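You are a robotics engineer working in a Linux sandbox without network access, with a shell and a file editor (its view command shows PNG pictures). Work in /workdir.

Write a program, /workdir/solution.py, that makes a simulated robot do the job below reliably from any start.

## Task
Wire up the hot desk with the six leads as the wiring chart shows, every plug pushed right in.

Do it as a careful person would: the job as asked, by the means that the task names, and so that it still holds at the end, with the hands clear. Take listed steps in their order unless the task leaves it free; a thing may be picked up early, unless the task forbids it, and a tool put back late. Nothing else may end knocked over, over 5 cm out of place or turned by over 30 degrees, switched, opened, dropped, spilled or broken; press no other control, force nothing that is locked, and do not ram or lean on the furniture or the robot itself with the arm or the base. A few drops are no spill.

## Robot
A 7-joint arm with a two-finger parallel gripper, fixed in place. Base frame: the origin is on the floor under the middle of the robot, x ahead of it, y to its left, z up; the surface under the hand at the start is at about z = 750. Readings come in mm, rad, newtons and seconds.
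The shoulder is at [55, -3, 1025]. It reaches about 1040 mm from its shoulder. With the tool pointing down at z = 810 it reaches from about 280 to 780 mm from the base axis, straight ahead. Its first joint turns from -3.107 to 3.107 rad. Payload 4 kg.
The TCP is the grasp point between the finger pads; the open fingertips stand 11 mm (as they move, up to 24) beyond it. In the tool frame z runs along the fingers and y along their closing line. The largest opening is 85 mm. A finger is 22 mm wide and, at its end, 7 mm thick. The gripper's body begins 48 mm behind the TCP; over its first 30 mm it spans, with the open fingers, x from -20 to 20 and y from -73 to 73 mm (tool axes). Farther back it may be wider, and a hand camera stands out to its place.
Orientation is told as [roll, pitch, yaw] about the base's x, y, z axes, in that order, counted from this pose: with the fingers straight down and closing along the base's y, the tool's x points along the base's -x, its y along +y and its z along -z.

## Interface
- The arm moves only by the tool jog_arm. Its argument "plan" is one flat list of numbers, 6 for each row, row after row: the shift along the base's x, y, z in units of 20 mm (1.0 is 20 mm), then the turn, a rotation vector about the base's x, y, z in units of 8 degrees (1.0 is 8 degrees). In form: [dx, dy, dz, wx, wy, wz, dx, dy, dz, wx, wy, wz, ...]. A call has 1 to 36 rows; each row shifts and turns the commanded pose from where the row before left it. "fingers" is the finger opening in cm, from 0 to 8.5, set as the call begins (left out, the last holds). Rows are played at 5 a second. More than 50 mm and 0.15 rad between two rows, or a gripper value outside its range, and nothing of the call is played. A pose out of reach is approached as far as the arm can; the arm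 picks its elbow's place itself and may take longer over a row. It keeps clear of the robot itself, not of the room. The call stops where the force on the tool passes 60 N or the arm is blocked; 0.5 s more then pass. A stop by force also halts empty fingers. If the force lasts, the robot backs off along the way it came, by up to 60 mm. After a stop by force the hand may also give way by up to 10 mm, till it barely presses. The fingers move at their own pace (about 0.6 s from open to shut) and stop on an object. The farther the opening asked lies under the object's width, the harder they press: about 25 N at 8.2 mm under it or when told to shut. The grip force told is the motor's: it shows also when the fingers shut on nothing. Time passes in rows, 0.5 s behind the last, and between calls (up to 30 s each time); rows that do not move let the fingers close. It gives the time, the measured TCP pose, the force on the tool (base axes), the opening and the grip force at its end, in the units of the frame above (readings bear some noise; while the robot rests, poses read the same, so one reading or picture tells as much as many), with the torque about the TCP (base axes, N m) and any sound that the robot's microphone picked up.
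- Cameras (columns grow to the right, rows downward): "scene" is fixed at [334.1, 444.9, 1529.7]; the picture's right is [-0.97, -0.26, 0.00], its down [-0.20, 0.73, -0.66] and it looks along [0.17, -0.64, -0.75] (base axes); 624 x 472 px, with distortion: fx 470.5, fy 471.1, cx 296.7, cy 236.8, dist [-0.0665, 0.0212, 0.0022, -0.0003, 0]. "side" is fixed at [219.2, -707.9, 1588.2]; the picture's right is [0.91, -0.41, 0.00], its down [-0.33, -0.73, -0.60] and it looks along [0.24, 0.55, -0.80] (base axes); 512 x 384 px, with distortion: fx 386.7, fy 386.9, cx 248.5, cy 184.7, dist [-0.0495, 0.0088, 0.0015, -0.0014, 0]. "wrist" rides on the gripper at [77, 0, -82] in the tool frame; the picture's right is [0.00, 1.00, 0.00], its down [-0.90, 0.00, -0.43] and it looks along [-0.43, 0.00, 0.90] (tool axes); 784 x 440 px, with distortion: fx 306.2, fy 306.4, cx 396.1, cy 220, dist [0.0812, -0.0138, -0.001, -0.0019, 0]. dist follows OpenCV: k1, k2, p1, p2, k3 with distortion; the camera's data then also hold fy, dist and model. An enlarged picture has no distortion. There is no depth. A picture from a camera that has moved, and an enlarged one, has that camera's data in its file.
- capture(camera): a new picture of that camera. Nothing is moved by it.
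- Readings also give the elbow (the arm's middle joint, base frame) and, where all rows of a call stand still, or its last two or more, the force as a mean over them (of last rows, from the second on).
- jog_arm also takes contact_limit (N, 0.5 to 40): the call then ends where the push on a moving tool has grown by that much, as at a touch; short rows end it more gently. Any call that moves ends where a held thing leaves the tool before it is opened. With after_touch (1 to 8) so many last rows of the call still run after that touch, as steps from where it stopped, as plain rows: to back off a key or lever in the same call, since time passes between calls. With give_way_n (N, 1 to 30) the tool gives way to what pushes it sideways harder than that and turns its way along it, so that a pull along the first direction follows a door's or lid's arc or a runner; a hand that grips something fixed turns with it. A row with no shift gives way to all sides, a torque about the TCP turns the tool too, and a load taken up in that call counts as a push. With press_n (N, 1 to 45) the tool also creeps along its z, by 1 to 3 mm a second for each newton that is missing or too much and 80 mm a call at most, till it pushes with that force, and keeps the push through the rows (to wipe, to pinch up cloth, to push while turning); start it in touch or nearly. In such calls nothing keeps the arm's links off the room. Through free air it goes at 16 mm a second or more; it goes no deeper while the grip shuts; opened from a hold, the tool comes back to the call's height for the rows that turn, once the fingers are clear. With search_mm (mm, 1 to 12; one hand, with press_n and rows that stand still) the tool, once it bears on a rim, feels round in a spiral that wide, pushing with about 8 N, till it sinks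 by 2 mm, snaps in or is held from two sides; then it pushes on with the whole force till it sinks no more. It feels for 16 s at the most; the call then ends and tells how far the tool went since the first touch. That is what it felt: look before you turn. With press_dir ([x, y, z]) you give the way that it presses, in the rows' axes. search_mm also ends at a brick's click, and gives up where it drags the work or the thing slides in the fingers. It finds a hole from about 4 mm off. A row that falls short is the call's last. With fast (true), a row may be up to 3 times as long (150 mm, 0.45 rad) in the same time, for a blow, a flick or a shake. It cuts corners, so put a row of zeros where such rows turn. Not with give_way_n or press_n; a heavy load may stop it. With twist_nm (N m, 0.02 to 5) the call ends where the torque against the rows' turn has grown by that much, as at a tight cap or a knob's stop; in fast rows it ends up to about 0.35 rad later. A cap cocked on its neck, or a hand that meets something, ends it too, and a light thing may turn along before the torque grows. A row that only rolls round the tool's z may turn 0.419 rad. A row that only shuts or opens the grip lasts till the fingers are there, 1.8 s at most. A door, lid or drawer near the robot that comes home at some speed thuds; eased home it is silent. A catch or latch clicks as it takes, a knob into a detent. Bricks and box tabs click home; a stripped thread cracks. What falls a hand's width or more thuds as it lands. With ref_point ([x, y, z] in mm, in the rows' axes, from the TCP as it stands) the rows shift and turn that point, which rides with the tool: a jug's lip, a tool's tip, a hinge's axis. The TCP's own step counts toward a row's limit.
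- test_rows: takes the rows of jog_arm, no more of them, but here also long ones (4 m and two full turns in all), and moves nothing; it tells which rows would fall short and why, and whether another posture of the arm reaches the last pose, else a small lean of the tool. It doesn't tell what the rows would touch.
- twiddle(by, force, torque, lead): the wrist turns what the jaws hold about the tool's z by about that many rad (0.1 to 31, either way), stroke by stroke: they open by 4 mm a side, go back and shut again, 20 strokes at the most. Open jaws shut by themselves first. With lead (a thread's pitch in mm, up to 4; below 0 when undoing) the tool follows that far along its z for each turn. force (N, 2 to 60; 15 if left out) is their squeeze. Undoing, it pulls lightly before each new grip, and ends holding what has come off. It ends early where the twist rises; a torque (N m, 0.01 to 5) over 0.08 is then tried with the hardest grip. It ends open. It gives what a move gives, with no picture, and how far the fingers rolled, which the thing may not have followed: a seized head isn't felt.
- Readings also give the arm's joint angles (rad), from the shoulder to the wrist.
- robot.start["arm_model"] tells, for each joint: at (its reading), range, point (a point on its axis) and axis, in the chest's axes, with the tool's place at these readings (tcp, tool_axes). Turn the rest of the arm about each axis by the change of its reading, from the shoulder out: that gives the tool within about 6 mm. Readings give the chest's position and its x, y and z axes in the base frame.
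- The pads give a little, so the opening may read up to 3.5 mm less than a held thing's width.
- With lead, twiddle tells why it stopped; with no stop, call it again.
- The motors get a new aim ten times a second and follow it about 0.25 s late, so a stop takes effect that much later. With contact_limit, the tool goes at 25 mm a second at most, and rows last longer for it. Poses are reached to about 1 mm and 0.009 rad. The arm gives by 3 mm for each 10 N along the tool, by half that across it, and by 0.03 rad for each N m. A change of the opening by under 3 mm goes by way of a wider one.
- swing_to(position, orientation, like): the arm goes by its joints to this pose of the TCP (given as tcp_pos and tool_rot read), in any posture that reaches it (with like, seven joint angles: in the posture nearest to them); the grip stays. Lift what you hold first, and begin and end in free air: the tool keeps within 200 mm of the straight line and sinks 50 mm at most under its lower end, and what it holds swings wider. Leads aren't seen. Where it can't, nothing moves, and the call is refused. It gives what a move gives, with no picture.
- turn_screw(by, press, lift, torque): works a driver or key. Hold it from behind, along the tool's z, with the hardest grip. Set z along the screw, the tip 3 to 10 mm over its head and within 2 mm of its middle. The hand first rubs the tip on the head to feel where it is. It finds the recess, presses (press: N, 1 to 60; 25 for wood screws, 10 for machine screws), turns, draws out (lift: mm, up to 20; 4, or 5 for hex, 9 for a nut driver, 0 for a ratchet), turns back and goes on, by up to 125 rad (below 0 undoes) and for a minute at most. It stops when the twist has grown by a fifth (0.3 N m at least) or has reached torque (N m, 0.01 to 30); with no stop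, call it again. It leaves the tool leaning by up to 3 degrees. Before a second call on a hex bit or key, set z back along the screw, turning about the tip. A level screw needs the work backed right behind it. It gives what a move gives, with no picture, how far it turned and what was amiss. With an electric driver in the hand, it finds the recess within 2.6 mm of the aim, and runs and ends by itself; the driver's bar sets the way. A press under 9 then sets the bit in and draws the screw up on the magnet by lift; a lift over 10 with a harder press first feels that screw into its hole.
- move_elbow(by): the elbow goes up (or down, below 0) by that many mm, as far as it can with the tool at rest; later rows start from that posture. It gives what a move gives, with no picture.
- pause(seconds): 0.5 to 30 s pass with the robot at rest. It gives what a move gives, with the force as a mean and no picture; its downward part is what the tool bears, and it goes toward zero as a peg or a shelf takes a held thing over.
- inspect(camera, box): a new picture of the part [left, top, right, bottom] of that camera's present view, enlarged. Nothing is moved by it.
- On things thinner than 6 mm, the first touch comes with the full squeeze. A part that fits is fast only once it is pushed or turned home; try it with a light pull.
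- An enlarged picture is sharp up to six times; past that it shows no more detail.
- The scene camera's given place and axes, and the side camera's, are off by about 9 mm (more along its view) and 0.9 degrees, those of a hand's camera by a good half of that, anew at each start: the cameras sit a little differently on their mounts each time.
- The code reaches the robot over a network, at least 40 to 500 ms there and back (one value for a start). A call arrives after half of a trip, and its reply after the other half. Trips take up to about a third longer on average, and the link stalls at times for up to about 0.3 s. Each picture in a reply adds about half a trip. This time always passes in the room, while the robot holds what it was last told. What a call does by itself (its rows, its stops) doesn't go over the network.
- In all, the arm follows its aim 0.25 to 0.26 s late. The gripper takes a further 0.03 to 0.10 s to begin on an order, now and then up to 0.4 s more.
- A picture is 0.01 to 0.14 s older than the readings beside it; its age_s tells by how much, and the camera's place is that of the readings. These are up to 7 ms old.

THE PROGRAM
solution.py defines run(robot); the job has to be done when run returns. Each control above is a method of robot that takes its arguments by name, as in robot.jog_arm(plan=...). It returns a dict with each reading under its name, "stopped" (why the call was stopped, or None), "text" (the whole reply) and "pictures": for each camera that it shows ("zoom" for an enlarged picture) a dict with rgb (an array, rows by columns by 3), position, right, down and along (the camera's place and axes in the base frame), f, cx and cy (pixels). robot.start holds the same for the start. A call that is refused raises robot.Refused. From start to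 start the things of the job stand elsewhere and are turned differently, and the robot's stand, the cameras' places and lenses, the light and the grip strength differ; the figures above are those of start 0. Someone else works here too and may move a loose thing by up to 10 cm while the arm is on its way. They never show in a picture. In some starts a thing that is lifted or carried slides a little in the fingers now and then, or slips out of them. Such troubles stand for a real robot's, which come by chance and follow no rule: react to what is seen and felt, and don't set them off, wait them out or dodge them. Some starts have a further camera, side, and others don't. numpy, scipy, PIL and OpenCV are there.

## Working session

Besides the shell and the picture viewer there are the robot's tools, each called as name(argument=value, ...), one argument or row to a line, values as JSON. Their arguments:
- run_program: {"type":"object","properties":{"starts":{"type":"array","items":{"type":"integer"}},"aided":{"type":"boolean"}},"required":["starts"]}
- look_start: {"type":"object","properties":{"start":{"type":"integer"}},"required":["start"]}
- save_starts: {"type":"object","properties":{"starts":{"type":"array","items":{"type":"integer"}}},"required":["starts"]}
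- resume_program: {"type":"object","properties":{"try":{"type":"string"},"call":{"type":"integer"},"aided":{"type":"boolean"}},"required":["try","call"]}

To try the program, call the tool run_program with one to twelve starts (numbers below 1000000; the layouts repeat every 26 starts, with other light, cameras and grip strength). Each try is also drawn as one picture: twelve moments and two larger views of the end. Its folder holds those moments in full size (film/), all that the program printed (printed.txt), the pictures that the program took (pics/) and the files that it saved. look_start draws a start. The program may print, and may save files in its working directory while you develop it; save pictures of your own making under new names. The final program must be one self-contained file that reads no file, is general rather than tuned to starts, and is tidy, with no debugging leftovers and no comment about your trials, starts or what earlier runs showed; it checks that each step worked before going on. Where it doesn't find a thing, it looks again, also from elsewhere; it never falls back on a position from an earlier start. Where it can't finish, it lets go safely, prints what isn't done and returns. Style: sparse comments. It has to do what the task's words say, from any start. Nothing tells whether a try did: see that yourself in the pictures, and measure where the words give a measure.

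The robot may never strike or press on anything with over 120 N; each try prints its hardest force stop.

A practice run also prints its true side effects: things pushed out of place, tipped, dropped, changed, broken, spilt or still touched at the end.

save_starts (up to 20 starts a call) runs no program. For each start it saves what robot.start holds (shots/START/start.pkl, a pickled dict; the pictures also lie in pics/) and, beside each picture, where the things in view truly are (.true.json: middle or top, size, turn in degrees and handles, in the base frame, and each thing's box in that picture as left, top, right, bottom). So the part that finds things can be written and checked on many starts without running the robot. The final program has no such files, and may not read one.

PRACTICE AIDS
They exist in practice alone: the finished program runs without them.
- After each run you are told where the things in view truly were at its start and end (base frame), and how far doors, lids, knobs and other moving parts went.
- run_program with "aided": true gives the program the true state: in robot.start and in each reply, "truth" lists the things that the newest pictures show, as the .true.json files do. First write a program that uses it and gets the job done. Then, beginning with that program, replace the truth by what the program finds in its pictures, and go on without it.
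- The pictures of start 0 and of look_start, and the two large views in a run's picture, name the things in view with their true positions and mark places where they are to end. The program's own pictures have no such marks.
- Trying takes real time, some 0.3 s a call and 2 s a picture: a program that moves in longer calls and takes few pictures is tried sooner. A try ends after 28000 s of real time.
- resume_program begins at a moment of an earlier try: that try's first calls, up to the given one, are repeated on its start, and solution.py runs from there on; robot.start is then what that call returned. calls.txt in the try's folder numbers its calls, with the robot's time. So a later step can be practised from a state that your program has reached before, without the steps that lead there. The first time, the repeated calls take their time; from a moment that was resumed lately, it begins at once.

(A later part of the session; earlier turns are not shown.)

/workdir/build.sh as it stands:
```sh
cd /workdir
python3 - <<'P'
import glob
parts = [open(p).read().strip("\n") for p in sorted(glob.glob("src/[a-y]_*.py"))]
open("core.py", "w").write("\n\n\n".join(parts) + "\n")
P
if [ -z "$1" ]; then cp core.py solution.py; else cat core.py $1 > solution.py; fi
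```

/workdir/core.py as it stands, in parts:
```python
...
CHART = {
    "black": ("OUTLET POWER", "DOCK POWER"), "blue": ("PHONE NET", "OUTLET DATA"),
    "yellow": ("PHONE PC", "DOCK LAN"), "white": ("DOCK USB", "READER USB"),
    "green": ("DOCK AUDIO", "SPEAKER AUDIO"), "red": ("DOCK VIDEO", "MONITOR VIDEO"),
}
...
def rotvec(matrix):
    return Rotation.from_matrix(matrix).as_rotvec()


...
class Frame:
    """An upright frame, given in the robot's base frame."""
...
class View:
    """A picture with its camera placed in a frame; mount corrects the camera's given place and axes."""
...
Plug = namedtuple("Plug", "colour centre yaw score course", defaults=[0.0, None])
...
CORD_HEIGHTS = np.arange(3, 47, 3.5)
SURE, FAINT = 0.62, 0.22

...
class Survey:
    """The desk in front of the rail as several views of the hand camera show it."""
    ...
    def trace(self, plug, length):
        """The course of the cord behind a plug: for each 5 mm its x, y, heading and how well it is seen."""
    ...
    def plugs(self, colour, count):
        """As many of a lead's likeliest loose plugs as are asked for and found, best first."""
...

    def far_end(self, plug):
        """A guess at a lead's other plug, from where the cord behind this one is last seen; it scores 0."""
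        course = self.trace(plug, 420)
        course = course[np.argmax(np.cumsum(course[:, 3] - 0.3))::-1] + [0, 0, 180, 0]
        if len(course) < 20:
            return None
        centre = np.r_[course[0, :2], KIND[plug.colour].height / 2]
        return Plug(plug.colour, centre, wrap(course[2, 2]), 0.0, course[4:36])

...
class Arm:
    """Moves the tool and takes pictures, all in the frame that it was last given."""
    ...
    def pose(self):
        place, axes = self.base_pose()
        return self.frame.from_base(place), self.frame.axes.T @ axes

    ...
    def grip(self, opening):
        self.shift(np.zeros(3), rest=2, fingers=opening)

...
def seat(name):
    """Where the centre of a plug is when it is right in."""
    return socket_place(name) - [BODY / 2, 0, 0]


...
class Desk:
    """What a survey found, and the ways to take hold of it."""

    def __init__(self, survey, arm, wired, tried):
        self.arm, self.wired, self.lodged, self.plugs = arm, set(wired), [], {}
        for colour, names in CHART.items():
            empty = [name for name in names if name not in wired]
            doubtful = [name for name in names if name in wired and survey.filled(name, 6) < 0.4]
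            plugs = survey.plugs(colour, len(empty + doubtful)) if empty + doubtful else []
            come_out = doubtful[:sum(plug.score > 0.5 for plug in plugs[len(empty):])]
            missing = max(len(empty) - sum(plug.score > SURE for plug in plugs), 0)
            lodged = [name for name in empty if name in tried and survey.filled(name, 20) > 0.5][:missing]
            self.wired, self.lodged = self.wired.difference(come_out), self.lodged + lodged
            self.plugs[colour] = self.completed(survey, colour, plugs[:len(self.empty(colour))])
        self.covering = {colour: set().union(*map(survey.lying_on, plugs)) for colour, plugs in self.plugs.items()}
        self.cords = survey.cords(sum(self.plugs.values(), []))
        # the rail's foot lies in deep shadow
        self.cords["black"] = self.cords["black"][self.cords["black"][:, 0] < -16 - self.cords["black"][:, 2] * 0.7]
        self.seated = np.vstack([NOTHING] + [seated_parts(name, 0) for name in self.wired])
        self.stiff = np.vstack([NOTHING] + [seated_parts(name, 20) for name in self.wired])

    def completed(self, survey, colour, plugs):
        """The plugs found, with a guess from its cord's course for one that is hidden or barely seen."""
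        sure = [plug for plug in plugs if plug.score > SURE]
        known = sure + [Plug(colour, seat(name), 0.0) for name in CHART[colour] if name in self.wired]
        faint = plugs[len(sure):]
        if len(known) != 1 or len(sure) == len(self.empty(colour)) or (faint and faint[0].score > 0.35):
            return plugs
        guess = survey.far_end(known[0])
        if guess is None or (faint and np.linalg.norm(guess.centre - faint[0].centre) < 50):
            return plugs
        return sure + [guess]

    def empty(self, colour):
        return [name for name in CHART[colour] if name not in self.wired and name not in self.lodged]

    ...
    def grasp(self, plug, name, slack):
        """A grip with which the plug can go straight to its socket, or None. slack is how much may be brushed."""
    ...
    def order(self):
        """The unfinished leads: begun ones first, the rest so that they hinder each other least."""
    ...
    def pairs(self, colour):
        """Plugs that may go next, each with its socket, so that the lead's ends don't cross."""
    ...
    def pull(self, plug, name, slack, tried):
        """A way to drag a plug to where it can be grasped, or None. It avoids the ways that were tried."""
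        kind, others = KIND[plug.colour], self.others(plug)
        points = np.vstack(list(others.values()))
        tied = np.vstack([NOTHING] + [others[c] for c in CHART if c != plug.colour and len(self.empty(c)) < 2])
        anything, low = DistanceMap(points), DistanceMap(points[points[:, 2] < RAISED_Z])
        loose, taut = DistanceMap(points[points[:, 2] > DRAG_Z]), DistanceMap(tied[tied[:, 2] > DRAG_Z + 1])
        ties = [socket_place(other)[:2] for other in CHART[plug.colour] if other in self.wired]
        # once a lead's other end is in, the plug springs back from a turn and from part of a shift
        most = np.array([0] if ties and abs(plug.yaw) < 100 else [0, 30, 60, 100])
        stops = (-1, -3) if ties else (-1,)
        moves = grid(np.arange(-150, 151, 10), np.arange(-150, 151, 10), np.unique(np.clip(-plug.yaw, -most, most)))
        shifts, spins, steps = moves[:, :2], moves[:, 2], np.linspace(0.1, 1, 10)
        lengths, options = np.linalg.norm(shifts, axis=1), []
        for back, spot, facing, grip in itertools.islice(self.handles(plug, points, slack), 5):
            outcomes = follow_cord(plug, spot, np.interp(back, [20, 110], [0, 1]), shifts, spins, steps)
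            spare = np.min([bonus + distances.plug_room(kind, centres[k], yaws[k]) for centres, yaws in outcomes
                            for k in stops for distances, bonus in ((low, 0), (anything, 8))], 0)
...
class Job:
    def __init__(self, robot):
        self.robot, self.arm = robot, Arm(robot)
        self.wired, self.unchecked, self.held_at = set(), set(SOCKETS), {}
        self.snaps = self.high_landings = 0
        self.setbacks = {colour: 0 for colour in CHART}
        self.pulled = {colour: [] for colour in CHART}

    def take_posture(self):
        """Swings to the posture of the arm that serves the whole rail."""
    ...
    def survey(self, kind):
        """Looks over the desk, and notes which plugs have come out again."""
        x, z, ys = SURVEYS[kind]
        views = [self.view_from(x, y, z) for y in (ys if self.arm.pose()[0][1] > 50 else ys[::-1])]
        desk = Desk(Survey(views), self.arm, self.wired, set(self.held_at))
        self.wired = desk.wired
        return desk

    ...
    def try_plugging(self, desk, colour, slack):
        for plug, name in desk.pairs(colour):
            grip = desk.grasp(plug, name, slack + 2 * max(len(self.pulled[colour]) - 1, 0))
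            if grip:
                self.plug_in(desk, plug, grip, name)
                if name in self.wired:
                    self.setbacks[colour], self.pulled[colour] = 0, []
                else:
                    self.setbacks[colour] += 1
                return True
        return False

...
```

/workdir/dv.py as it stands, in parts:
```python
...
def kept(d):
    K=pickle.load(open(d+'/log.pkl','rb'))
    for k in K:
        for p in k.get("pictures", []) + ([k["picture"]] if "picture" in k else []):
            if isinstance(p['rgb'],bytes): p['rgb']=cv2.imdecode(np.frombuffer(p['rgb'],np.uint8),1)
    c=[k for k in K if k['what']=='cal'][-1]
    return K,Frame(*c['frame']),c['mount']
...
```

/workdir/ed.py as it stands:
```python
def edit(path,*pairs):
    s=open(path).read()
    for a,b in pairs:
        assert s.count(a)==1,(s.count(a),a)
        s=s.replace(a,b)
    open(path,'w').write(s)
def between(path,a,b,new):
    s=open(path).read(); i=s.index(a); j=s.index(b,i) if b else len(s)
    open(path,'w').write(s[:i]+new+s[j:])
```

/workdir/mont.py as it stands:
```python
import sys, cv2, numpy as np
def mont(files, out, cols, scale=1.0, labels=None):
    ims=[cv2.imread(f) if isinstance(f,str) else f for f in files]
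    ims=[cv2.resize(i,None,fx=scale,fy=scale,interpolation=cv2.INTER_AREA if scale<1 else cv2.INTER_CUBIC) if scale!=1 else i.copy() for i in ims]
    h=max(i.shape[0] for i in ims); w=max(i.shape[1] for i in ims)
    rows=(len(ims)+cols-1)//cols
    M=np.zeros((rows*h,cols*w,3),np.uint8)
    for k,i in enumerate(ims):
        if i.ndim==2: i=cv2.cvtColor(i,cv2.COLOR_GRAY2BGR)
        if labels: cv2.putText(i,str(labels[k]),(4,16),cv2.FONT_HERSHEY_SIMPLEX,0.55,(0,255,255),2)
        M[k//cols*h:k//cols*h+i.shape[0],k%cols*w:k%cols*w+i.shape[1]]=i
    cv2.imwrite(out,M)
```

```bash
cd /workdir && python3 - <<'E'
from ed import *
edit('src/c_leads.py',
('SURE, FAINT = 0.62, 0.22','SURE, LIKELY, FAINT = 0.62, 0.35, 0.22'),
('''    def far_end(self, plug):
''','''    def recall(self, plug):
        """A plug that was seen at the last look and is hidden now, if its cord still runs up to there and ends."""
        course, beyond = self.trace(plug, 160), self.trace(plug._replace(yaw=plug.yaw + 180), 55)
        there = course[:24, 3].mean() > 0.35 and beyond[2:, 3].mean() < 0.4
        return plug._replace(score=0.3, course=course) if there else None

    def far_end(self, plug):
'''))
edit('src/n_plan.py',
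('def __init__(self, survey, arm, wired, tried):','def __init__(self, survey, arm, wired, tried, last_seen):'),
('self.completed(survey, colour, plugs[:len(self.empty(colour))])','self.completed(survey, colour, plugs[:len(self.empty(colour))], last_seen[colour])'),
('most = np.array([0] if ties and abs(plug.yaw) < 100 else [0, 30, 60, 100])','most = np.array([0] if (ties and abs(plug.yaw) < 100) or not plug.score else [0, 30, 60, 100])'),
)
between('src/n_plan.py','    def completed(','    def empty(','''    def completed(self, survey, colour, plugs, earlier):
        """The plugs found; one that is hidden or barely seen is taken from the last look, or guessed from its cord."""
        likely, faint = [[plug for plug in plugs if (plug.score > LIKELY) == high] for high in (True, False)]
        missing = len(self.empty(colour)) - len(likely)

        def gap(old):
            return min([np.linalg.norm(old.centre - plug.centre) for plug in likely], default=np.inf)

        lost = [old for old in sorted(earlier, key=gap, reverse=True)[:missing] if old.score and gap(old) > 20]
        recalled = [plug for plug in map(survey.recall, lost) if plug]
        if len(recalled) == missing:
            return likely + recalled
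        known = [plug for plug in plugs if plug.score > SURE]
        known += [Plug(colour, seat(name), 0.0) for name in CHART[colour] if name in self.wired]
        guess = survey.far_end(known[0]) if len(known) == 1 else None
        if guess is None or (faint and np.linalg.norm(guess.centre - faint[0].centre) < 50):
            return plugs
        return likely + [guess]

''')
edit('src/p_job.py',
('''        self.pulled = {colour: [] for colour in CHART}
''','''        self.pulled = {colour: [] for colour in CHART}
        self.last_seen = {colour: [] for colour in CHART}
'''),
('''set(self.held_at))
        self.wired = desk.wired
''','''set(self.held_at), self.last_seen)
        self.wired, self.last_seen = desk.wired, dict(desk.plugs)
'''),
('''                    self.setbacks[colour], self.pulled[colour] = 0, []
''','''                    self.setbacks[colour], self.pulled[colour] = 0, []
                    self.last_seen[colour] = [other for other in desk.plugs[colour] if other is not plug]
'''))
E
cat > src/z_dev.py <<'E'


import pickle, time
np.set_printoptions(precision=1, suppress=True, linewidth=200, legacy="1.25")
KEPT, LINES, COUNT, SHOTS = [], [], [0], []
def log(*a):
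    LINES.append(f"[{COUNT[0]}] " + " ".join(str(x) for x in a))
def hook(cls, name, before=None, after=None):
    f = getattr(cls, name)
    def g(self, *a, **k):
        if before: before(self, *a, **k)
        r = f(self, *a, **k)
        if after: after(self, r, *a, **k)
        return r
    setattr(cls, name, g)
def lean_of(axes): return round(np.degrees(np.arccos(-axes[2, 2] * 0.99999)))
def force(arm): return np.array(arm.reading["contact_force"], float) @ arm.frame.axes
STATE = {}
def pre_survey(job, kind):
    SHOTS.clear(); STATE["wired"] = set(job.wired)
def post_survey(job, desk, kind):
    KEPT.append(dict(what="survey", pictures=list(SHOTS), wired=STATE["wired"], call=COUNT[0], frame=(*job.arm.frame.origin, job.arm.frame.yaw), mount=job.arm.mount))
    if desk.wired != STATE["wired"] or desk.lodged: log("CAME OUT", STATE["wired"] - desk.wired, "LODGED", desk.lodged)
    log("survey", sum(k["what"] == "survey" for k in KEPT) - 1, *[f"{c}:" + str([(int(p.centre[0]), int(p.centre[1]), int(p.yaw), round(p.score, 2)) for p in P]).replace(" ", "") for c, P in desk.plugs.items() if desk.empty(c)])
def post_locate(job, r):
    arm = job.arm
    KEPT.append(dict(what="cal", frame=(*arm.frame.origin, arm.frame.yaw), mount=arm.mount, start={k: v for k, v in job.robot.start.items() if k != "pictures"}))
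    log("cal", r, arm.frame.origin, round(arm.frame.yaw, 2))
hook(Arm, "picture", after=lambda arm, r, *a: SHOTS.append(dict(r)))
hook(Job, "survey", pre_survey, post_survey)
hook(Job, "locate_rail", after=post_locate)
hook(Job, "take_posture", lambda job: log("SWING"))
hook(Desk, "order", after=lambda desk, r: log("order", r))
hook(Desk, "pull", after=lambda desk, r, plug, name, slack, tried: r and log("PULL", plug.colour, plug.centre[:2], round(plug.yaw), round(plug.score, 2), "at", r.grip.place[:2], "by", (r.place - r.grip.place)[:2], "spin", round(np.degrees(rotvec(r.axes @ r.grip.axes.T)[2])), "slack", slack))
hook(Job, "plug_in", lambda job, desk, plug, grip, name: log("PLUG", plug.colour, plug.centre[:2], round(plug.yaw), round(plug.score, 2), name, "lean", lean_of(grip.axes), "op", grip.opening, "" if grip.aside is None else f"aside {grip.aside}"),
     lambda job, r, desk, plug, grip, name: name in job.wired or log("SETBACK"))
hook(Job, "take", after=lambda job, r, grip: log("take err" if r else "TAKE FAILED", job.arm.pose()[0] - grip.place, "open", job.arm.reading["opening"], "of", grip.width))
hook(Job, "push", after=lambda job, r, way, limit: log("push", way, job.arm.pose()[0], force(job.arm), job.arm.reading["opening"], repr(job.arm.sounds)))
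hook(Job, "rock", after=lambda job, r, name: log("rock", name, r))
hook(Job, "refit", lambda job, desk, name: log("REFIT", name))
hook(Job, "lay_down", lambda job, desk, plug, hold, name: log("LAY DOWN", name))
hook(Job, "draw_free", lambda job, desk, name, side, limit: log("FREE", name, side, limit))
hook(Job, "press_again", after=lambda job, r, name: r or log("LOOSE", name))
hook(Job, "let_go", lambda job, opening: log("let go", job.arm.pose()[0], job.arm.reading["opening"], (job.arm.reading["stopped"] or "")[:60]))
plain_run = run
def run(robot):
    for name in ("jog_arm", "capture", "swing_to"):
        def wrapped(f=getattr(robot, name), **k):
            r = f(**k); COUNT[0] += 1
            if r.get("stopped") and "changed by" not in r["stopped"]: log("STOP", r["stopped"][:90])
            return r
        setattr(robot, name, wrapped)
    try:
        plain_run(robot)
    finally:
        log("surveys", sum("] survey" in l for l in LINES), "pulls", sum("PULL" in l for l in LINES), "setbacks", sum("SETBACK" in l for l in LINES), "out", sum("CAME" in l for l in LINES))
        open("log.txt", "w").write("\n".join(LINES))
        for k in KEPT:
            for p in k.get("pictures", []):
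                if not isinstance(p["rgb"], bytes): p["rgb"] = cv2.imencode(".png", p["rgb"])[1].tobytes()
        pickle.dump(KEPT, open("log.pkl", "wb"))
        print(LINES[-1])
E
cat > lg.sh <<'E'
grep -vE "order|take err|survey|\] push 10|push .*snap|let go" $1/log.txt | sed -E "s/ +/ /g; s/ slack 0//" | cut -c1-${2:-200}
E
bash build.sh src/z_dev.py; python3 -c "import solution"; python3 unused.py; awk 'length>120{print FILENAME": "FNR": "length}' core.py; cat t18.py
```

```text
unused top run
unused local take_posture {None}
import sys
from t15 import *
d=sys.argv[1]; K,F,m=kept(d); S=[k for k in K if k['what']=='survey']
for n in eval(sys.argv[2]):
    views,D=desk_of(K,F,m,S[n]); order=D.order(); print(n,order)
    c=sys.argv[3] if len(sys.argv)>3 else order[0]
    for slack in (0,3,8,20):
        for p,name in D.pairs(c):
            g=D.grasp(p,name,slack); q=D.pull(p,name,slack,[])
            print('  ',slack,c,p.centre[:2],round(p.yaw),name,g and f"GRASP lean {np.degrees(np.arccos(-g.axes[2,2])):.0f} op {g.opening} aside {g.aside}",q and DBG['pull'])
```

```bash
cd /workdir && cat > t23.py <<'E'
from dv import *
import sys
class R: pass
def arm_of(K,F,m):
    c=[k for k in K if k['what']=='cal'][-1]; r=R(); r.start=c['start']; a=Arm(r); a.frame,a.mount=F,m; return a
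if __name__=="__main__":
  d=sys.argv[1]; K,F,m=kept(d); S=[k for k in K if k['what']=='survey']; arm=arm_of(K,F,m)
  last={c:[] for c in CHART}; c=sys.argv[3]
  for n in eval(sys.argv[2]):
    arm.frame=Frame(*S[n]['frame'])
    D=Desk(Survey([View(p,arm.frame,S[n]['mount']) for p in S[n]['pictures']]),arm,S[n]['wired'],set(),last); last=dict(D.plugs)
    print(n,D.order(),[(p.centre[:2].round(),round(p.yaw),round(p.score,2)) for p in D.plugs[c]])
    for slack in (0,3,8,20):
        got=False
        for p,name in D.pairs(c):
            g=D.grasp(p,name,slack); q=D.pull(p,name,slack,[])
            if g or q: got=True; print('  ',slack,p.centre[:2],name,g and f"GRASP op {g.opening} aside {g.aside}",q and (q.grip.place[:2],(q.place-q.grip.place)[:2],round(np.degrees(rotvec(q.axes@q.grip.axes.T)[2])),q.goal))
        if got: break
E
python3 t23.py runs/030_start47 "[6,7,8,9,10,13,16,19,22,23]" white; python3 t23.py runs/031_start54 "[7,8,9,10]" white
```

```text
6 ['red', 'green', 'white'] [(array([-131., -293.]), -38, 0.82), (array([-145., -330.]), -28, 0.77)]
   0 [-131.3 -293.2] DOCK USB GRASP op 25 aside None (array([-131.3, -293.2]), array([ 0., 20.]), 38, array([-131.3, -273.2]))
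7 ['red', 'green', 'white'] [(array([-132., -293.]), -38, 0.86), (array([-145., -330.]), -27, 0.56)]
   0 [-131.7 -293. ] DOCK USB GRASP op 25 aside None (array([-131.7, -293. ]), array([ 0., 20.]), 38, array([-131.7, -273. ]))
8 ['green', 'white'] [(array([-145., -330.]), -28, 0.76), (array([-132., -293.]), -38, 0.3)]
   0 [-131.7 -293. ] DOCK USB None (array([-221.6, -226.2]), array([ 80., 110.]), 0, array([ -98.8, -205.5]))
9 ['green', 'white'] [(array([-145., -330.]), -28, 0.78), (array([-132., -293.]), -38, 0.3)]
   8 [-131.7 -293. ] DOCK USB None (array([-189. , -249.4]), array([ -50., -130.]), 0, array([-175. , -394.6]))
10 ['white'] [(array([-145., -330.]), -28, 0.82), (array([-132., -293.]), -38, 0.3)]
   3 [-131.7 -293. ] DOCK USB None (array([-196.8, -243.2]), array([ -60., -150.]), 0, array([-185.7, -404.2]))
13 ['white'] [(array([-192., -402.]), -60, 0.83), (array([-132., -293.]), -38, 0.3)]
   3 [-131.7 -293. ] DOCK USB None (array([-200.7, -240.1]), array([-70., -80.]), 30, array([-184.9, -317.7]))
16 ['white'] [(array([-160., -184.]), -171, 0.0)]
   0 [-160.4 -184. ] DOCK USB None (array([-125.7, -179.8]), array([60.,  0.]), 0, array([-100.5, -183.7]))
19 ['white'] [(array([-160., -184.]), -171, 0.0)]
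   3 [-160.4 -183.7] DOCK USB None (array([-125.7, -179.3]), array([60.,  0.]), 0, array([-100.5, -183.4]))
22 ['white'] [(array([-114., -307.]), -30, 0.29)]
   20 [-114.1 -306.9] DOCK USB GRASP op 25 aside [ 8. 12.  0.] (array([-156.6, -277.2]), array([-50., -50.]), 0, array([-160.4, -349. ]))
23 ['white'] [(array([-122., -328.]), -57, 0.63)]
   3 [-122.3 -327.6] DOCK USB GRASP op 22 aside [0. 0. 0.] (array([-118.7, -333.1]), array([-20., -20.]), 0, array([-142.3, -347.6]))
7 ['yellow', 'red', 'green', 'white'] [(array([-147., -285.]), 8, 0.82), (array([-135., -348.]), 7, 0.8)]
   0 [-146.9 -285. ] DOCK USB GRASP op 25 aside None (array([-146.9, -285. ]), array([ 0., 20.]), -8, array([-146.9, -265. ]))
8 ['red', 'green', 'white'] [(array([-147., -285.]), 7, 0.81), (array([-135., -347.]), 7, 0.8)]
   0 [-147.  -284.9] DOCK USB GRASP op 25 aside None (array([-147. , -284.9]), array([ 0., 20.]), -7, array([-147. , -264.9]))
9 ['red', 'green', 'white'] [(array([-147., -285.]), 8, 0.84), (array([-135., -347.]), 7, 0.3)]
   0 [-146.9 -285.2] DOCK USB GRASP op 25 aside None (array([-146.9, -285.2]), array([10., 20.]), -8, array([-136.9, -265.2]))
10 ['green', 'white'] [(array([-135., -348.]), 7, 0.82), (array([-147., -285.]), 8, 0.4)]
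   0 [-147.4 -285. ] DOCK USB None (array([-183.6, -292.2]), array([-40., -20.]), -8, array([-186.8, -309.3]))
```

run_program(
  starts=[73,99,125,151,80,77,62,66,92,60,79,69],
)

```text
start 73: the program ran to its end; ended at 715 s after 332 calls; force stops 0; side effects: none; picture: runs/034_start73/film.png
truly, at the start (base frame, mm): black lead middle [351.0, 130.0, 752.0]; black plug middle [480.0, 129.0, 756.0], turned -105.0 degrees; black plug middle [463.0, 67.0, 756.0], turned -105.0 degrees; blue lead middle [293.0, -49.0, 753.0]; blue plug middle [419.0, -17.0, 756.0], turned -90.0 degrees; blue plug middle [419.0, -81.0, 756.0], turned -90.0 degrees; yellow lead middle [346.0, 245.0, 753.0]; yellow plug middle [463.0, 300.0, 756.0], turned -79.0 degrees; yellow plug middle [475.0, 237.0, 756.0], turned -79.0 degrees; white lead middle [311.0, -374.0, 752.0]; white plug middle [424.0, -418.0, 755.0], turned -129.0 degrees; white plug middle [410.0, -455.0, 755.0], turned -117.0 degrees; green lead middle [343.0, -220.0, 752.0]; green plug middle [449.0, -143.0, 755.0], turned -68.0 degrees; green plug middle [473.0, -202.0, 755.0], turned -68.0 degrees; red lead middle [396.0, -312.0, 754.0]
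truly, at the end (base frame, mm): black lead middle [421.0, 10.0, 769.0]; black plug middle [543.0, 49.0, 792.0], turned -90.0 degrees; black plug middle [543.0, -25.0, 791.0], turned -90.0 degrees; blue lead middle [425.0, 185.0, 771.0]; blue plug middle [545.0, 270.0, 792.0], turned -90.0 degrees; blue plug middle [545.0, 101.0, 792.0], turned -90.0 degrees; yellow lead middle [442.0, 68.0, 777.0]; yellow plug middle [544.0, 210.0, 792.0], turned -90.0 degrees; yellow plug middle [544.0, -75.0, 792.0], turned -90.0 degrees; white lead middle [426.0, -217.0, 771.0]; white plug middle [543.0, -125.0, 792.0], turned -90.0 degrees; white plug middle [542.0, -298.0, 792.0], turned -90.0 degrees; green lead middle [429.0, -275.0, 770.0]; green plug middle [545.0, -175.0, 792.0], turned -90.0 degrees; green plug middle [545.0, -378.0, 792.0], turned -90.0 degrees; red lead middle [436.0, -350.0, 772.0]
All twelve plugs are in and were pressed home.
[332] surveys 17 pulls 3 setbacks 0 out 0

start 99: the program ran to its end; ended at 784 s after 359 calls; force stops 0; side effects: none; picture: runs/034_start99/film.png
truly, at the start (base frame, mm): black lead middle [351.0, 130.0, 752.0]; black plug middle [480.0, 128.0, 756.0], turned -105.0 degrees; black plug middle [463.0, 67.0, 756.0], turned -105.0 degrees; blue lead middle [293.0, -49.0, 753.0]; blue plug middle [419.0, -17.0, 756.0], turned -90.0 degrees; blue plug middle [419.0, -81.0, 756.0], turned -90.0 degrees; yellow lead middle [346.0, 245.0, 753.0]; yellow plug middle [463.0, 300.0, 756.0], turned -79.0 degrees; yellow plug middle [475.0, 237.0, 756.0], turned -79.0 degrees; white lead middle [311.0, -374.0, 752.0]; white plug middle [424.0, -418.0, 755.0], turned -129.0 degrees; white plug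 middle [410.0, -455.0, 755.0], turned -117.0 degrees; green lead middle [343.0, -220.0, 752.0]; green plug middle [449.0, -143.0, 755.0], turned -68.0 degrees; green plug middle [473.0, -202.0, 755.0], turned -68.0 degrees; red lead middle [396.0, -312.0, 754.0]
truly, at the end (base frame, mm): black lead middle [422.0, 18.0, 766.0]; black plug middle [543.0, 49.0, 792.0], turned -90.0 degrees; black plug middle [543.0, -25.0, 791.0], turned -90.0 degrees; blue lead middle [425.0, 186.0, 772.0]; blue plug middle [545.0, 270.0, 792.0], turned -90.0 degrees; blue plug middle [544.0, 101.0, 792.0], turned -90.0 degrees; yellow lead middle [443.0, 68.0, 777.0]; yellow plug middle [545.0, 210.0, 792.0], turned -90.0 degrees; yellow plug middle [545.0, -75.0, 792.0], turned -90.0 degrees; white lead middle [426.0, -216.0, 770.0]; white plug middle [542.0, -125.0, 792.0], turned -90.0 degrees; white plug middle [542.0, -298.0, 792.0], turned -90.0 degrees; green lead middle [429.0, -276.0, 770.0]; green plug middle [545.0, -175.0, 792.0], turned -90.0 degrees; green plug middle [545.0, -378.0, 792.0], turned -90.0 degrees; red lead middle [436.0, -350.0, 772.0]
All twelve plugs are in and were pressed home.
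[359] surveys 19 pulls 5 setbacks 0 out 0

start 125: the program ran to its end; ended at 750 s after 347 calls; force stops 0; side effects: none; picture: runs/034_start125/film.png
truly, at the start (base frame, mm): black lead middle [351.0, 130.0, 752.0]; black plug middle [480.0, 128.0, 756.0], turned -105.0 degrees; black plug middle [463.0, 67.0, 756.0], turned -105.0 degrees; blue lead middle [293.0, -49.0, 753.0]; blue plug middle [419.0, -17.0, 756.0], turned -90.0 degrees; blue plug middle [419.0, -81.0, 756.0], turned -90.0 degrees; yellow lead middle [346.0, 245.0, 753.0]; yellow plug middle [463.0, 300.0, 756.0], turned -79.0 degrees; yellow plug middle [475.0, 237.0, 756.0], turned -79.0 degrees; white lead middle [311.0, -374.0, 752.0]; white plug middle [424.0, -418.0, 755.0], turned -129.0 degrees; white plug middle [410.0, -455.0, 755.0], turned -117.0 degrees; green lead middle [343.0, -220.0, 752.0]; green plug middle [449.0, -143.0, 755.0], turned -68.0 degrees; green plug middle [473.0, -202.0, 755.0], turned -68.0 degrees; red lead middle [396.0, -312.0, 754.0]
truly, at the end (base frame, mm): black lead middle [432.0, 51.0, 771.0]; black plug middle [543.0, 49.0, 792.0], turned -90.0 degrees; black plug middle [543.0, -25.0, 792.0], turned -90.0 degrees; blue lead middle [426.0, 174.0, 771.0]; blue plug middle [545.0, 270.0, 792.0], turned -90.0 degrees; blue plug middle [545.0, 101.0, 792.0], turned -90.0 degrees; yellow lead middle [442.0, 68.0, 777.0]; yellow plug middle [544.0, 210.0, 793.0], turned -89.0 degrees; yellow plug middle [544.0, -75.0, 792.0], turned -90.0 degrees; white lead middle [425.0, -211.0, 771.0]; white plug middle [542.0, -125.0, 792.0], turned -90.0 degrees; white plug middle [542.0, -298.0, 792.0], turned -90.0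 degrees; green lead middle [429.0, -278.0, 770.0]; green plug middle [545.0, -175.0, 792.0], turned -90.0 degrees; green plug middle [545.0, -378.0, 792.0], turned -89.0 degrees; red lead middle [436.0, -350.0, 772.0]
All twelve plugs are in and were pressed home.
[347] surveys 18 pulls 4 setbacks 0 out 0

start 151: the program ran to its end; ended at 843 s after 379 calls; force stops 0; side effects: none; picture: runs/034_start151/film.png
truly, at the start (base frame, mm): black lead middle [351.0, 130.0, 752.0]; black plug middle [480.0, 129.0, 756.0], turned -105.0 degrees; black plug middle [463.0, 67.0, 756.0], turned -105.0 degrees; blue lead middle [293.0, -49.0, 753.0]; blue plug middle [419.0, -17.0, 756.0], turned -90.0 degrees; blue plug middle [419.0, -81.0, 756.0], turned -90.0 degrees; yellow lead middle [346.0, 245.0, 753.0]; yellow plug middle [463.0, 300.0, 756.0], turned -79.0 degrees; yellow plug middle [475.0, 237.0, 756.0], turned -79.0 degrees; white lead middle [311.0, -374.0, 752.0]; white plug middle [424.0, -418.0, 755.0], turned -129.0 degrees; white plug middle [410.0, -455.0, 755.0], turned -117.0 degrees; green lead middle [343.0, -220.0, 752.0]; green plug middle [449.0, -143.0, 755.0], turned -68.0 degrees; green plug middle [473.0, -202.0, 755.0], turned -68.0 degrees; red lead middle [396.0, -312.0, 754.0]
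truly, at the end (base frame, mm): black lead middle [422.0, 22.0, 768.0]; black plug middle [543.0, 49.0, 792.0], turned -90.0 degrees; black plug middle [543.0, -25.0, 791.0], turned -90.0 degrees; blue lead middle [425.0, 185.0, 772.0]; blue plug middle [545.0, 270.0, 792.0], turned -90.0 degrees; blue plug middle [545.0, 101.0, 792.0], turned -90.0 degrees; yellow lead middle [443.0, 67.0, 775.0]; yellow plug middle [544.0, 210.0, 792.0], turned -90.0 degrees; yellow plug middle [545.0, -75.0, 792.0], turned -90.0 degrees; white lead middle [426.0, -210.0, 772.0]; white plug middle [542.0, -125.0, 792.0], turned -90.0 degrees; white plug middle [543.0, -298.0, 792.0], turned -90.0 degrees; green lead middle [429.0, -277.0, 771.0]; green plug middle [545.0, -175.0, 792.0], turned -90.0 degrees; green plug middle [545.0, -378.0, 792.0], turned -90.0 degrees; red lead middle [436.0, -350.0, 772.0]
All twelve plugs are in and were pressed home.
[379] surveys 21 pulls 7 setbacks 0 out 0

start 80: the program ran to its end; ended at 702 s after 331 calls; force stops 0; side effects: none; picture: runs/034_start80/film.png
truly, at the start (base frame, mm): black lead middle [180.0, 461.0, 752.0]; black plug middle [245.0, 577.0, 756.0], turned -71.0 degrees; black plug middle [266.0, 517.0, 756.0], turned -71.0 degrees; blue lead middle [268.0, 339.0, 753.0]; blue plug middle [340.0, 447.0, 756.0], turned -48.0 degrees; blue plug middle [383.0, 399.0, 756.0], turned -48.0 degrees; yellow lead middle [96.0, 422.0, 753.0]; yellow plug middle [99.0, 552.0, 756.0], turned -16.0 degrees; yellow plug middle [161.0, 535.0, 756.0], turned -16.0 degrees; white lead middle [571.0, -15.0, 752.0]; white plug middle [615.0, 106.0, 755.0], turned -34.0 degrees; white plug middle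 [667.0, 69.0, 755.0], turned -34.0 degrees; green lead middle [419.0, 222.0, 752.0]; green plug middle [419.0, 353.0, 755.0], turned -14.0 degrees; green plug middle [481.0, 337.0, 755.0], turned -14.0 degrees; red lead middle [477.0, 112.0, 753.0]
truly, at the end (base frame, mm): black lead middle [359.0, 394.0, 770.0]; black plug middle [384.0, 525.0, 792.0], turned -45.0 degrees; black plug middle [436.0, 472.0, 792.0], turned -45.0 degrees; blue lead middle [205.0, 537.0, 771.0]; blue plug middle [229.0, 682.0, 792.0], turned -45.0 degrees; blue plug middle [349.0, 563.0, 792.0], turned -45.0 degrees; yellow lead middle [300.0, 467.0, 777.0]; yellow plug middle [272.0, 640.0, 792.0], turned -45.0 degrees; yellow plug middle [473.0, 438.0, 792.0], turned -45.0 degrees; white lead middle [485.0, 258.0, 772.0]; white plug middle [507.0, 401.0, 792.0], turned -45.0 degrees; white plug middle [630.0, 279.0, 792.0], turned -45.0 degrees; green lead middle [535.0, 213.0, 770.0]; green plug middle [544.0, 368.0, 792.0], turned -45.0 degrees; green plug middle [688.0, 224.0, 792.0], turned -45.0 degrees; red lead middle [591.0, 167.0, 772.0]
All twelve plugs are in and were pressed home.
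[331] surveys 17 pulls 3 setbacks 0 out 0

start 77: the program ran to its end; ended at 664 s after 330 calls; force stops 0; side effects: none; picture: runs/034_start77/film.png
truly, at the start (base frame, mm): black lead middle [331.0, 377.0, 754.0]; black plug middle [369.0, 498.0, 756.0], turned -33.0 degrees; black plug middle [422.0, 463.0, 756.0], turned -33.0 degrees; blue lead middle [348.0, 229.0, 753.0]; blue plug middle [359.0, 359.0, 756.0], turned -19.0 degrees; blue plug middle [419.0, 338.0, 756.0], turned -19.0 degrees; yellow lead middle [235.0, 451.0, 753.0]; yellow plug middle [244.0, 580.0, 756.0], turned -18.0 degrees; yellow plug middle [304.0, 560.0, 756.0], turned -18.0 degrees; white lead middle [617.0, 87.0, 752.0]; white plug middle [735.0, 139.0, 755.0], turned -82.0 degrees; white plug middle [743.0, 75.0, 755.0], turned -80.0 degrees; green lead middle [428.0, 252.0, 752.0]; green plug middle [491.0, 373.0, 755.0], turned -67.0 degrees; green plug middle [516.0, 314.0, 755.0], turned -67.0 degrees; red lead middle [560.0, 100.0, 754.0]
truly, at the end (base frame, mm): black lead middle [361.0, 378.0, 769.0]; black plug middle [420.0, 489.0, 792.0], turned -45.0 degrees; black plug middle [472.0, 437.0, 792.0], turned -45.0 degrees; blue lead middle [242.0, 501.0, 771.0]; blue plug middle [264.0, 647.0, 792.0], turned -45.0 degrees; blue plug middle [384.0, 527.0, 792.0], turned -45.0 degrees; yellow lead middle [335.0, 432.0, 777.0]; yellow plug middle [307.0, 604.0, 792.0], turned -45.0 degrees; yellow plug middle [509.0, 403.0, 792.0], turned -45.0 degrees; white lead middle [527.0, 218.0, 771.0]; white plug middle [543.0, 366.0, 792.0], turned -45.0 degrees; white plug middle [665.0, 244.0, 792.0], turned -45.0 degrees; green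 lead middle [580.0, 171.0, 770.0]; green plug middle [580.0, 332.0, 792.0], turned -45.0 degrees; green plug middle [723.0, 189.0, 792.0], turned -45.0 degrees; red lead middle [627.0, 131.0, 772.0]
All twelve plugs are in and were pressed home.
[330] surveys 16 pulls 2 setbacks 0 out 0

start 62: the program ran to its end; ended at 637 s after 307 calls; force stops 0; side effects: none; picture: runs/034_start62/film.png
truly, at the start (base frame, mm): black lead middle [403.0, -53.0, 752.0]; black plug middle [515.0, 11.0, 756.0], turned -74.0 degrees; black plug middle [529.0, -43.0, 756.0], turned -73.0 degrees; blue lead middle [432.0, -75.0, 756.0]; blue plug middle [558.0, -99.0, 757.0], turned -113.0 degrees; blue plug middle [537.0, -151.0, 756.0], turned -112.0 degrees; yellow lead middle [397.0, 266.0, 753.0]; yellow plug middle [527.0, 267.0, 756.0], turned -104.0 degrees; yellow plug middle [512.0, 205.0, 756.0], turned -104.0 degrees; white lead middle [312.0, -443.0, 752.0]; white plug middle [438.0, -465.0, 755.0], turned -114.0 degrees; white plug middle [412.0, -523.0, 755.0], turned -114.0 degrees; green lead middle [439.0, -222.0, 752.0]; green plug middle [567.0, -199.0, 755.0], turned -94.0 degrees; green plug middle [563.0, -263.0, 755.0], turned -94.0 degrees; red lead middle [384.0, -300.0, 753.0]
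truly, at the end (base frame, mm): black lead middle [471.0, -37.0, 770.0]; black plug middle [593.0, -1.0, 792.0], turned -90.0 degrees; black plug middle [593.0, -75.0, 792.0], turned -90.0 degrees; blue lead middle [475.0, 136.0, 772.0]; blue plug middle [595.0, 220.0, 792.0], turned -90.0 degrees; blue plug middle [594.0, 51.0, 792.0], turned -90.0 degrees; yellow lead middle [492.0, 18.0, 778.0]; yellow plug middle [594.0, 160.0, 792.0], turned -90.0 degrees; yellow plug middle [595.0, -125.0, 792.0], turned -90.0 degrees; white lead middle [475.0, -261.0, 771.0]; white plug middle [592.0, -175.0, 791.0], turned -90.0 degrees; white plug middle [593.0, -348.0, 792.0], turned -90.0 degrees; green lead middle [479.0, -328.0, 770.0]; green plug middle [595.0, -225.0, 792.0], turned -90.0 degrees; green plug middle [595.0, -428.0, 792.0], turned -89.0 degrees; red lead middle [486.0, -402.0, 772.0]
All twelve plugs are in and were pressed home.
[307] surveys 15 pulls 1 setbacks 0 out 0

start 66: the program ran to its end; ended at 937 s after 412 calls; force stops 0; side effects: none; picture: runs/034_start66/film.png
truly, at the start (base frame, mm): black lead middle [404.0, 138.0, 752.0]; black plug middle [531.0, 139.0, 756.0], turned -105.0 degrees; black plug middle [517.0, 76.0, 756.0], turned -105.0 degrees; blue lead middle [435.0, -106.0, 755.0]; blue plug middle [530.0, -17.0, 756.0], turned -61.0 degrees; blue plug middle [560.0, -73.0, 756.0], turned -61.0 degrees; yellow lead middle [290.0, 219.0, 752.0]; yellow plug middle [419.0, 224.0, 756.0], turned -103.0 degrees; yellow plug middle [406.0, 160.0, 757.0], turned -102.0 degrees; white lead middle [366.0, -515.0, 752.0]; white plug middle [451.0, -419.0, 755.0], turned -56.0 degrees; white plug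 middle [487.0, -472.0, 755.0], turned -56.0 degrees; green lead middle [389.0, -106.0, 753.0]; green plug middle [515.0, -139.0, 756.0], turned -115.0 degrees; green plug middle [487.0, -190.0, 755.0], turned -113.0 degrees; red lead middle [340.0, -232.0, 753.0]
truly, at the end (base frame, mm): black lead middle [484.0, 55.0, 773.0]; black plug middle [593.0, 49.0, 792.0], turned -90.0 degrees; black plug middle [593.0, -25.0, 792.0], turned -90.0 degrees; blue lead middle [475.0, 183.0, 773.0]; blue plug middle [595.0, 270.0, 792.0], turned -90.0 degrees; blue plug middle [594.0, 101.0, 792.0], turned -90.0 degrees; yellow lead middle [493.0, 68.0, 777.0]; yellow plug middle [595.0, 210.0, 792.0], turned -90.0 degrees; yellow plug middle [595.0, -75.0, 792.0], turned -90.0 degrees; white lead middle [476.0, -212.0, 774.0]; white plug middle [593.0, -125.0, 792.0], turned -90.0 degrees; white plug middle [592.0, -298.0, 792.0], turned -90.0 degrees; green lead middle [505.0, -228.0, 771.0]; green plug middle [595.0, -175.0, 792.0], turned -90.0 degrees; green plug middle [595.0, -378.0, 792.0], turned -90.0 degrees; red lead middle [486.0, -350.0, 771.0]
All twelve plugs are in and were pressed home.
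[412] surveys 23 pulls 8 setbacks 1 out 0

start 92: the program ran to its end; ended at 954 s after 420 calls; force stops 0; side effects: none; picture: runs/034_start92/film.png
truly, at the start (base frame, mm): black lead middle [404.0, 138.0, 752.0]; black plug middle [531.0, 139.0, 756.0], turned -105.0 degrees; black plug middle [517.0, 76.0, 756.0], turned -105.0 degrees; blue lead middle [435.0, -106.0, 755.0]; blue plug middle [530.0, -17.0, 756.0], turned -61.0 degrees; blue plug middle [560.0, -73.0, 756.0], turned -61.0 degrees; yellow lead middle [290.0, 219.0, 752.0]; yellow plug middle [419.0, 224.0, 756.0], turned -103.0 degrees; yellow plug middle [406.0, 161.0, 757.0], turned -102.0 degrees; white lead middle [366.0, -515.0, 752.0]; white plug middle [451.0, -419.0, 755.0], turned -56.0 degrees; white plug middle [487.0, -472.0, 755.0], turned -56.0 degrees; green lead middle [389.0, -106.0, 753.0]; green plug middle [515.0, -139.0, 756.0], turned -115.0 degrees; green plug middle [487.0, -190.0, 755.0], turned -113.0 degrees; red lead middle [340.0, -232.0, 753.0]
truly, at the end (base frame, mm): black lead middle [493.0, 67.0, 773.0]; black plug middle [593.0, 49.0, 792.0], turned -90.0 degrees; black plug middle [593.0, -25.0, 792.0], turned -90.0 degrees; blue lead middle [475.0, 182.0, 772.0]; blue plug middle [594.0, 270.0, 792.0], turned -90.0 degrees; blue plug middle [595.0, 101.0, 792.0], turned -90.0 degrees; yellow lead middle [493.0, 68.0, 776.0]; yellow plug middle [595.0, 210.0, 792.0], turned -90.0 degrees; yellow plug middle [594.0, -75.0, 792.0], turned -90.0 degrees; white lead middle [475.0, -212.0, 772.0]; white plug middle [593.0, -125.0, 792.0], turned -90.0 degrees; white plug middle [593.0, -298.0, 792.0], turned -90.0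 degrees; green lead middle [509.0, -225.0, 772.0]; green plug middle [595.0, -175.0, 792.0], turned -90.0 degrees; green plug middle [595.0, -378.0, 792.0], turned -90.0 degrees; red lead middle [486.0, -350.0, 771.0]
All twelve plugs are in and were pressed home.
[420] surveys 23 pulls 8 setbacks 1 out 0

start 60: the program ran to its end; ended at 840 s after 391 calls; force stops 0; side effects: none; picture: runs/034_start60/film.png
truly, at the start (base frame, mm): black lead middle [460.0, -70.0, 752.0]; black plug middle [551.0, 21.0, 756.0], turned -59.0 degrees; black plug middle [584.0, -35.0, 756.0], turned -59.0 degrees; blue lead middle [323.0, -273.0, 753.0]; blue plug middle [439.0, -209.0, 756.0], turned -74.0 degrees; blue plug middle [451.0, -273.0, 756.0], turned -75.0 degrees; yellow lead middle [280.0, 81.0, 752.0]; yellow plug middle [384.0, 159.0, 756.0], turned -68.0 degrees; yellow plug middle [409.0, 100.0, 756.0], turned -68.0 degrees; white lead middle [299.0, -474.0, 752.0]; white plug middle [416.0, -420.0, 756.0], turned -78.0 degrees; white plug middle [425.0, -484.0, 755.0], turned -80.0 degrees; green lead middle [418.0, -210.0, 752.0]; green plug middle [529.0, -141.0, 755.0], turned -72.0 degrees; green plug middle [548.0, -202.0, 755.0], turned -72.0 degrees; red lead middle [407.0, -399.0, 753.0]
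truly, at the end (base frame, mm): black lead middle [484.0, -45.0, 768.0]; black plug middle [593.0, -125.0, 791.0], turned -90.0 degrees; blue lead middle [475.0, 85.0, 772.0]; blue plug middle [594.0, 170.0, 792.0], turned -90.0 degrees; blue plug middle [595.0, 1.0, 792.0], turned -90.0 degrees; yellow lead middle [493.0, -32.0, 774.0]; yellow plug middle [595.0, 110.0, 792.0], turned -90.0 degrees; yellow plug middle [594.0, -175.0, 792.0], turned -90.0 degrees; white lead middle [477.0, -305.0, 773.0]; white plug middle [592.0, -225.0, 793.0], turned -90.0 degrees; white plug middle [592.0, -398.0, 792.0], turned -90.0 degrees; green lead middle [480.0, -364.0, 769.0]; green plug middle [595.0, -275.0, 792.0], turned -90.0 degrees; green plug middle [595.0, -478.0, 792.0], turned -90.0 degrees; red lead middle [486.0, -450.0, 772.0]; red plug middle [592.0, -325.0, 792.0], turned -90.0 degrees
All twelve plugs are in and were pressed home.
[391] surveys 20 pulls 6 setbacks 0 out 0

start 79: the program ran to its end; ended at 900 s after 382 calls; force stops 0; side effects: none; picture: runs/034_start79/film.png
truly, at the start (base frame, mm): black lead middle [317.0, 4.0, 752.0]; black plug middle [446.0, 11.0, 756.0], turned -101.0 degrees; black plug middle [434.0, -51.0, 756.0], turned -101.0 degrees; blue lead middle [378.0, -123.0, 753.0]; blue plug middle [507.0, -109.0, 756.0], turned -98.0 degrees; blue plug middle [499.0, -172.0, 756.0], turned -98.0 degrees; yellow lead middle [319.0, 164.0, 753.0]; yellow plug middle [449.0, 169.0, 756.0], turned -102.0 degrees; yellow plug middle [435.0, 106.0, 756.0], turned -102.0 degrees; white lead middle [415.0, -602.0, 752.0]; white plug middle [530.0, -544.0, 755.0], turned -78.0 degrees; white plug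 middle [543.0, -607.0, 755.0], turned -78.0 degrees; green lead middle [432.0, -259.0, 752.0]; green plug middle [563.0, -270.0, 755.0], turned -109.0 degrees; green plug middle [542.0, -331.0, 755.0], turned -109.0 degrees; red lead middle [452.0, -487.0, 753.0]
truly, at the end (base frame, mm): black lead middle [471.0, -90.0, 770.0]; black plug middle [593.0, -51.0, 792.0], turned -90.0 degrees; black plug middle [593.0, -125.0, 792.0], turned -90.0 degrees; blue lead middle [475.0, 85.0, 772.0]; blue plug middle [594.0, 170.0, 792.0], turned -90.0 degrees; blue plug middle [595.0, 1.0, 792.0], turned -90.0 degrees; yellow lead middle [492.0, -33.0, 778.0]; yellow plug middle [594.0, 110.0, 792.0], turned -89.0 degrees; yellow plug middle [595.0, -175.0, 792.0], turned -90.0 degrees; white lead middle [481.0, -310.0, 767.0]; white plug middle [593.0, -225.0, 792.0], turned -90.0 degrees; white plug middle [592.0, -398.0, 791.0], turned -90.0 degrees; green lead middle [492.0, -410.0, 771.0]; green plug middle [595.0, -275.0, 792.0], turned -90.0 degrees; green plug middle [595.0, -478.0, 792.0], turned -89.0 degrees; red lead middle [487.0, -448.0, 770.0]
All twelve plugs are in and were pressed home.
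[382] surveys 21 pulls 7 setbacks 0 out 0

start 69: the program ran to its end; ended at 699 s after 290 calls; force stops 0; side effects: none; picture: runs/034_start69/film.png
truly, at the start (base frame, mm): black lead middle [295.0, -117.0, 752.0]; black plug middle [390.0, -203.0, 756.0], turned -146.0 degrees; black plug middle [337.0, -238.0, 756.0], turned -146.0 degrees; blue lead middle [215.0, -272.0, 753.0]; blue plug middle [339.0, -309.0, 756.0], turned -121.0 degrees; blue plug middle [306.0, -364.0, 756.0], turned -121.0 degrees; yellow lead middle [358.0, -154.0, 754.0]; yellow plug middle [467.0, -224.0, 756.0], turned -137.0 degrees; yellow plug middle [420.0, -268.0, 756.0], turned -137.0 degrees; white lead middle [-149.0, -544.0, 752.0]; white plug middle [-25.0, -579.0, 755.0], turned -120.0 degrees; white plug middle [-57.0, -634.0, 755.0], turned -120.0 degrees; green lead middle [130.0, -400.0, 752.0]; green plug middle [261.0, -404.0, 755.0], turned -106.0 degrees; green plug middle [243.0, -466.0, 755.0], turned -106.0 degrees; red lead middle [76.0, -473.0, 754.0]
truly, at the end (base frame, mm): black lead middle [329.0, -284.0, 772.0]; black plug middle [418.0, -349.0, 792.0], turned -135.0 degrees; black plug middle [366.0, -401.0, 792.0], turned -136.0 degrees; blue lead middle [417.0, -194.0, 772.0]; blue plug middle [576.0, -194.0, 792.0], turned -135.0 degrees; blue plug middle [457.0, -313.0, 792.0], turned -135.0 degrees; yellow lead middle [369.0, -261.0, 777.0]; yellow plug middle [534.0, -236.0, 792.0], turned -135.0 degrees; yellow plug middle [332.0, -438.0, 792.0], turned -135.0 degrees; white lead middle [152.0, -450.0, 772.0]; white plug middle [295.0, -472.0, 792.0], turned -135.0 degrees; white plug middle [173.0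, -595.0, 792.0], turned -135.0 degrees; green lead middle [107.0, -499.0, 770.0]; green plug middle [262.0, -509.0, 792.0], turned -135.0 degrees; green plug middle [118.0, -653.0, 792.0], turned -135.0 degrees; red lead middle [61.0, -556.0, 771.0]
All twelve plugs are in and were pressed home.
[290] surveys 14 pulls 0 setbacks 0 out 0
```

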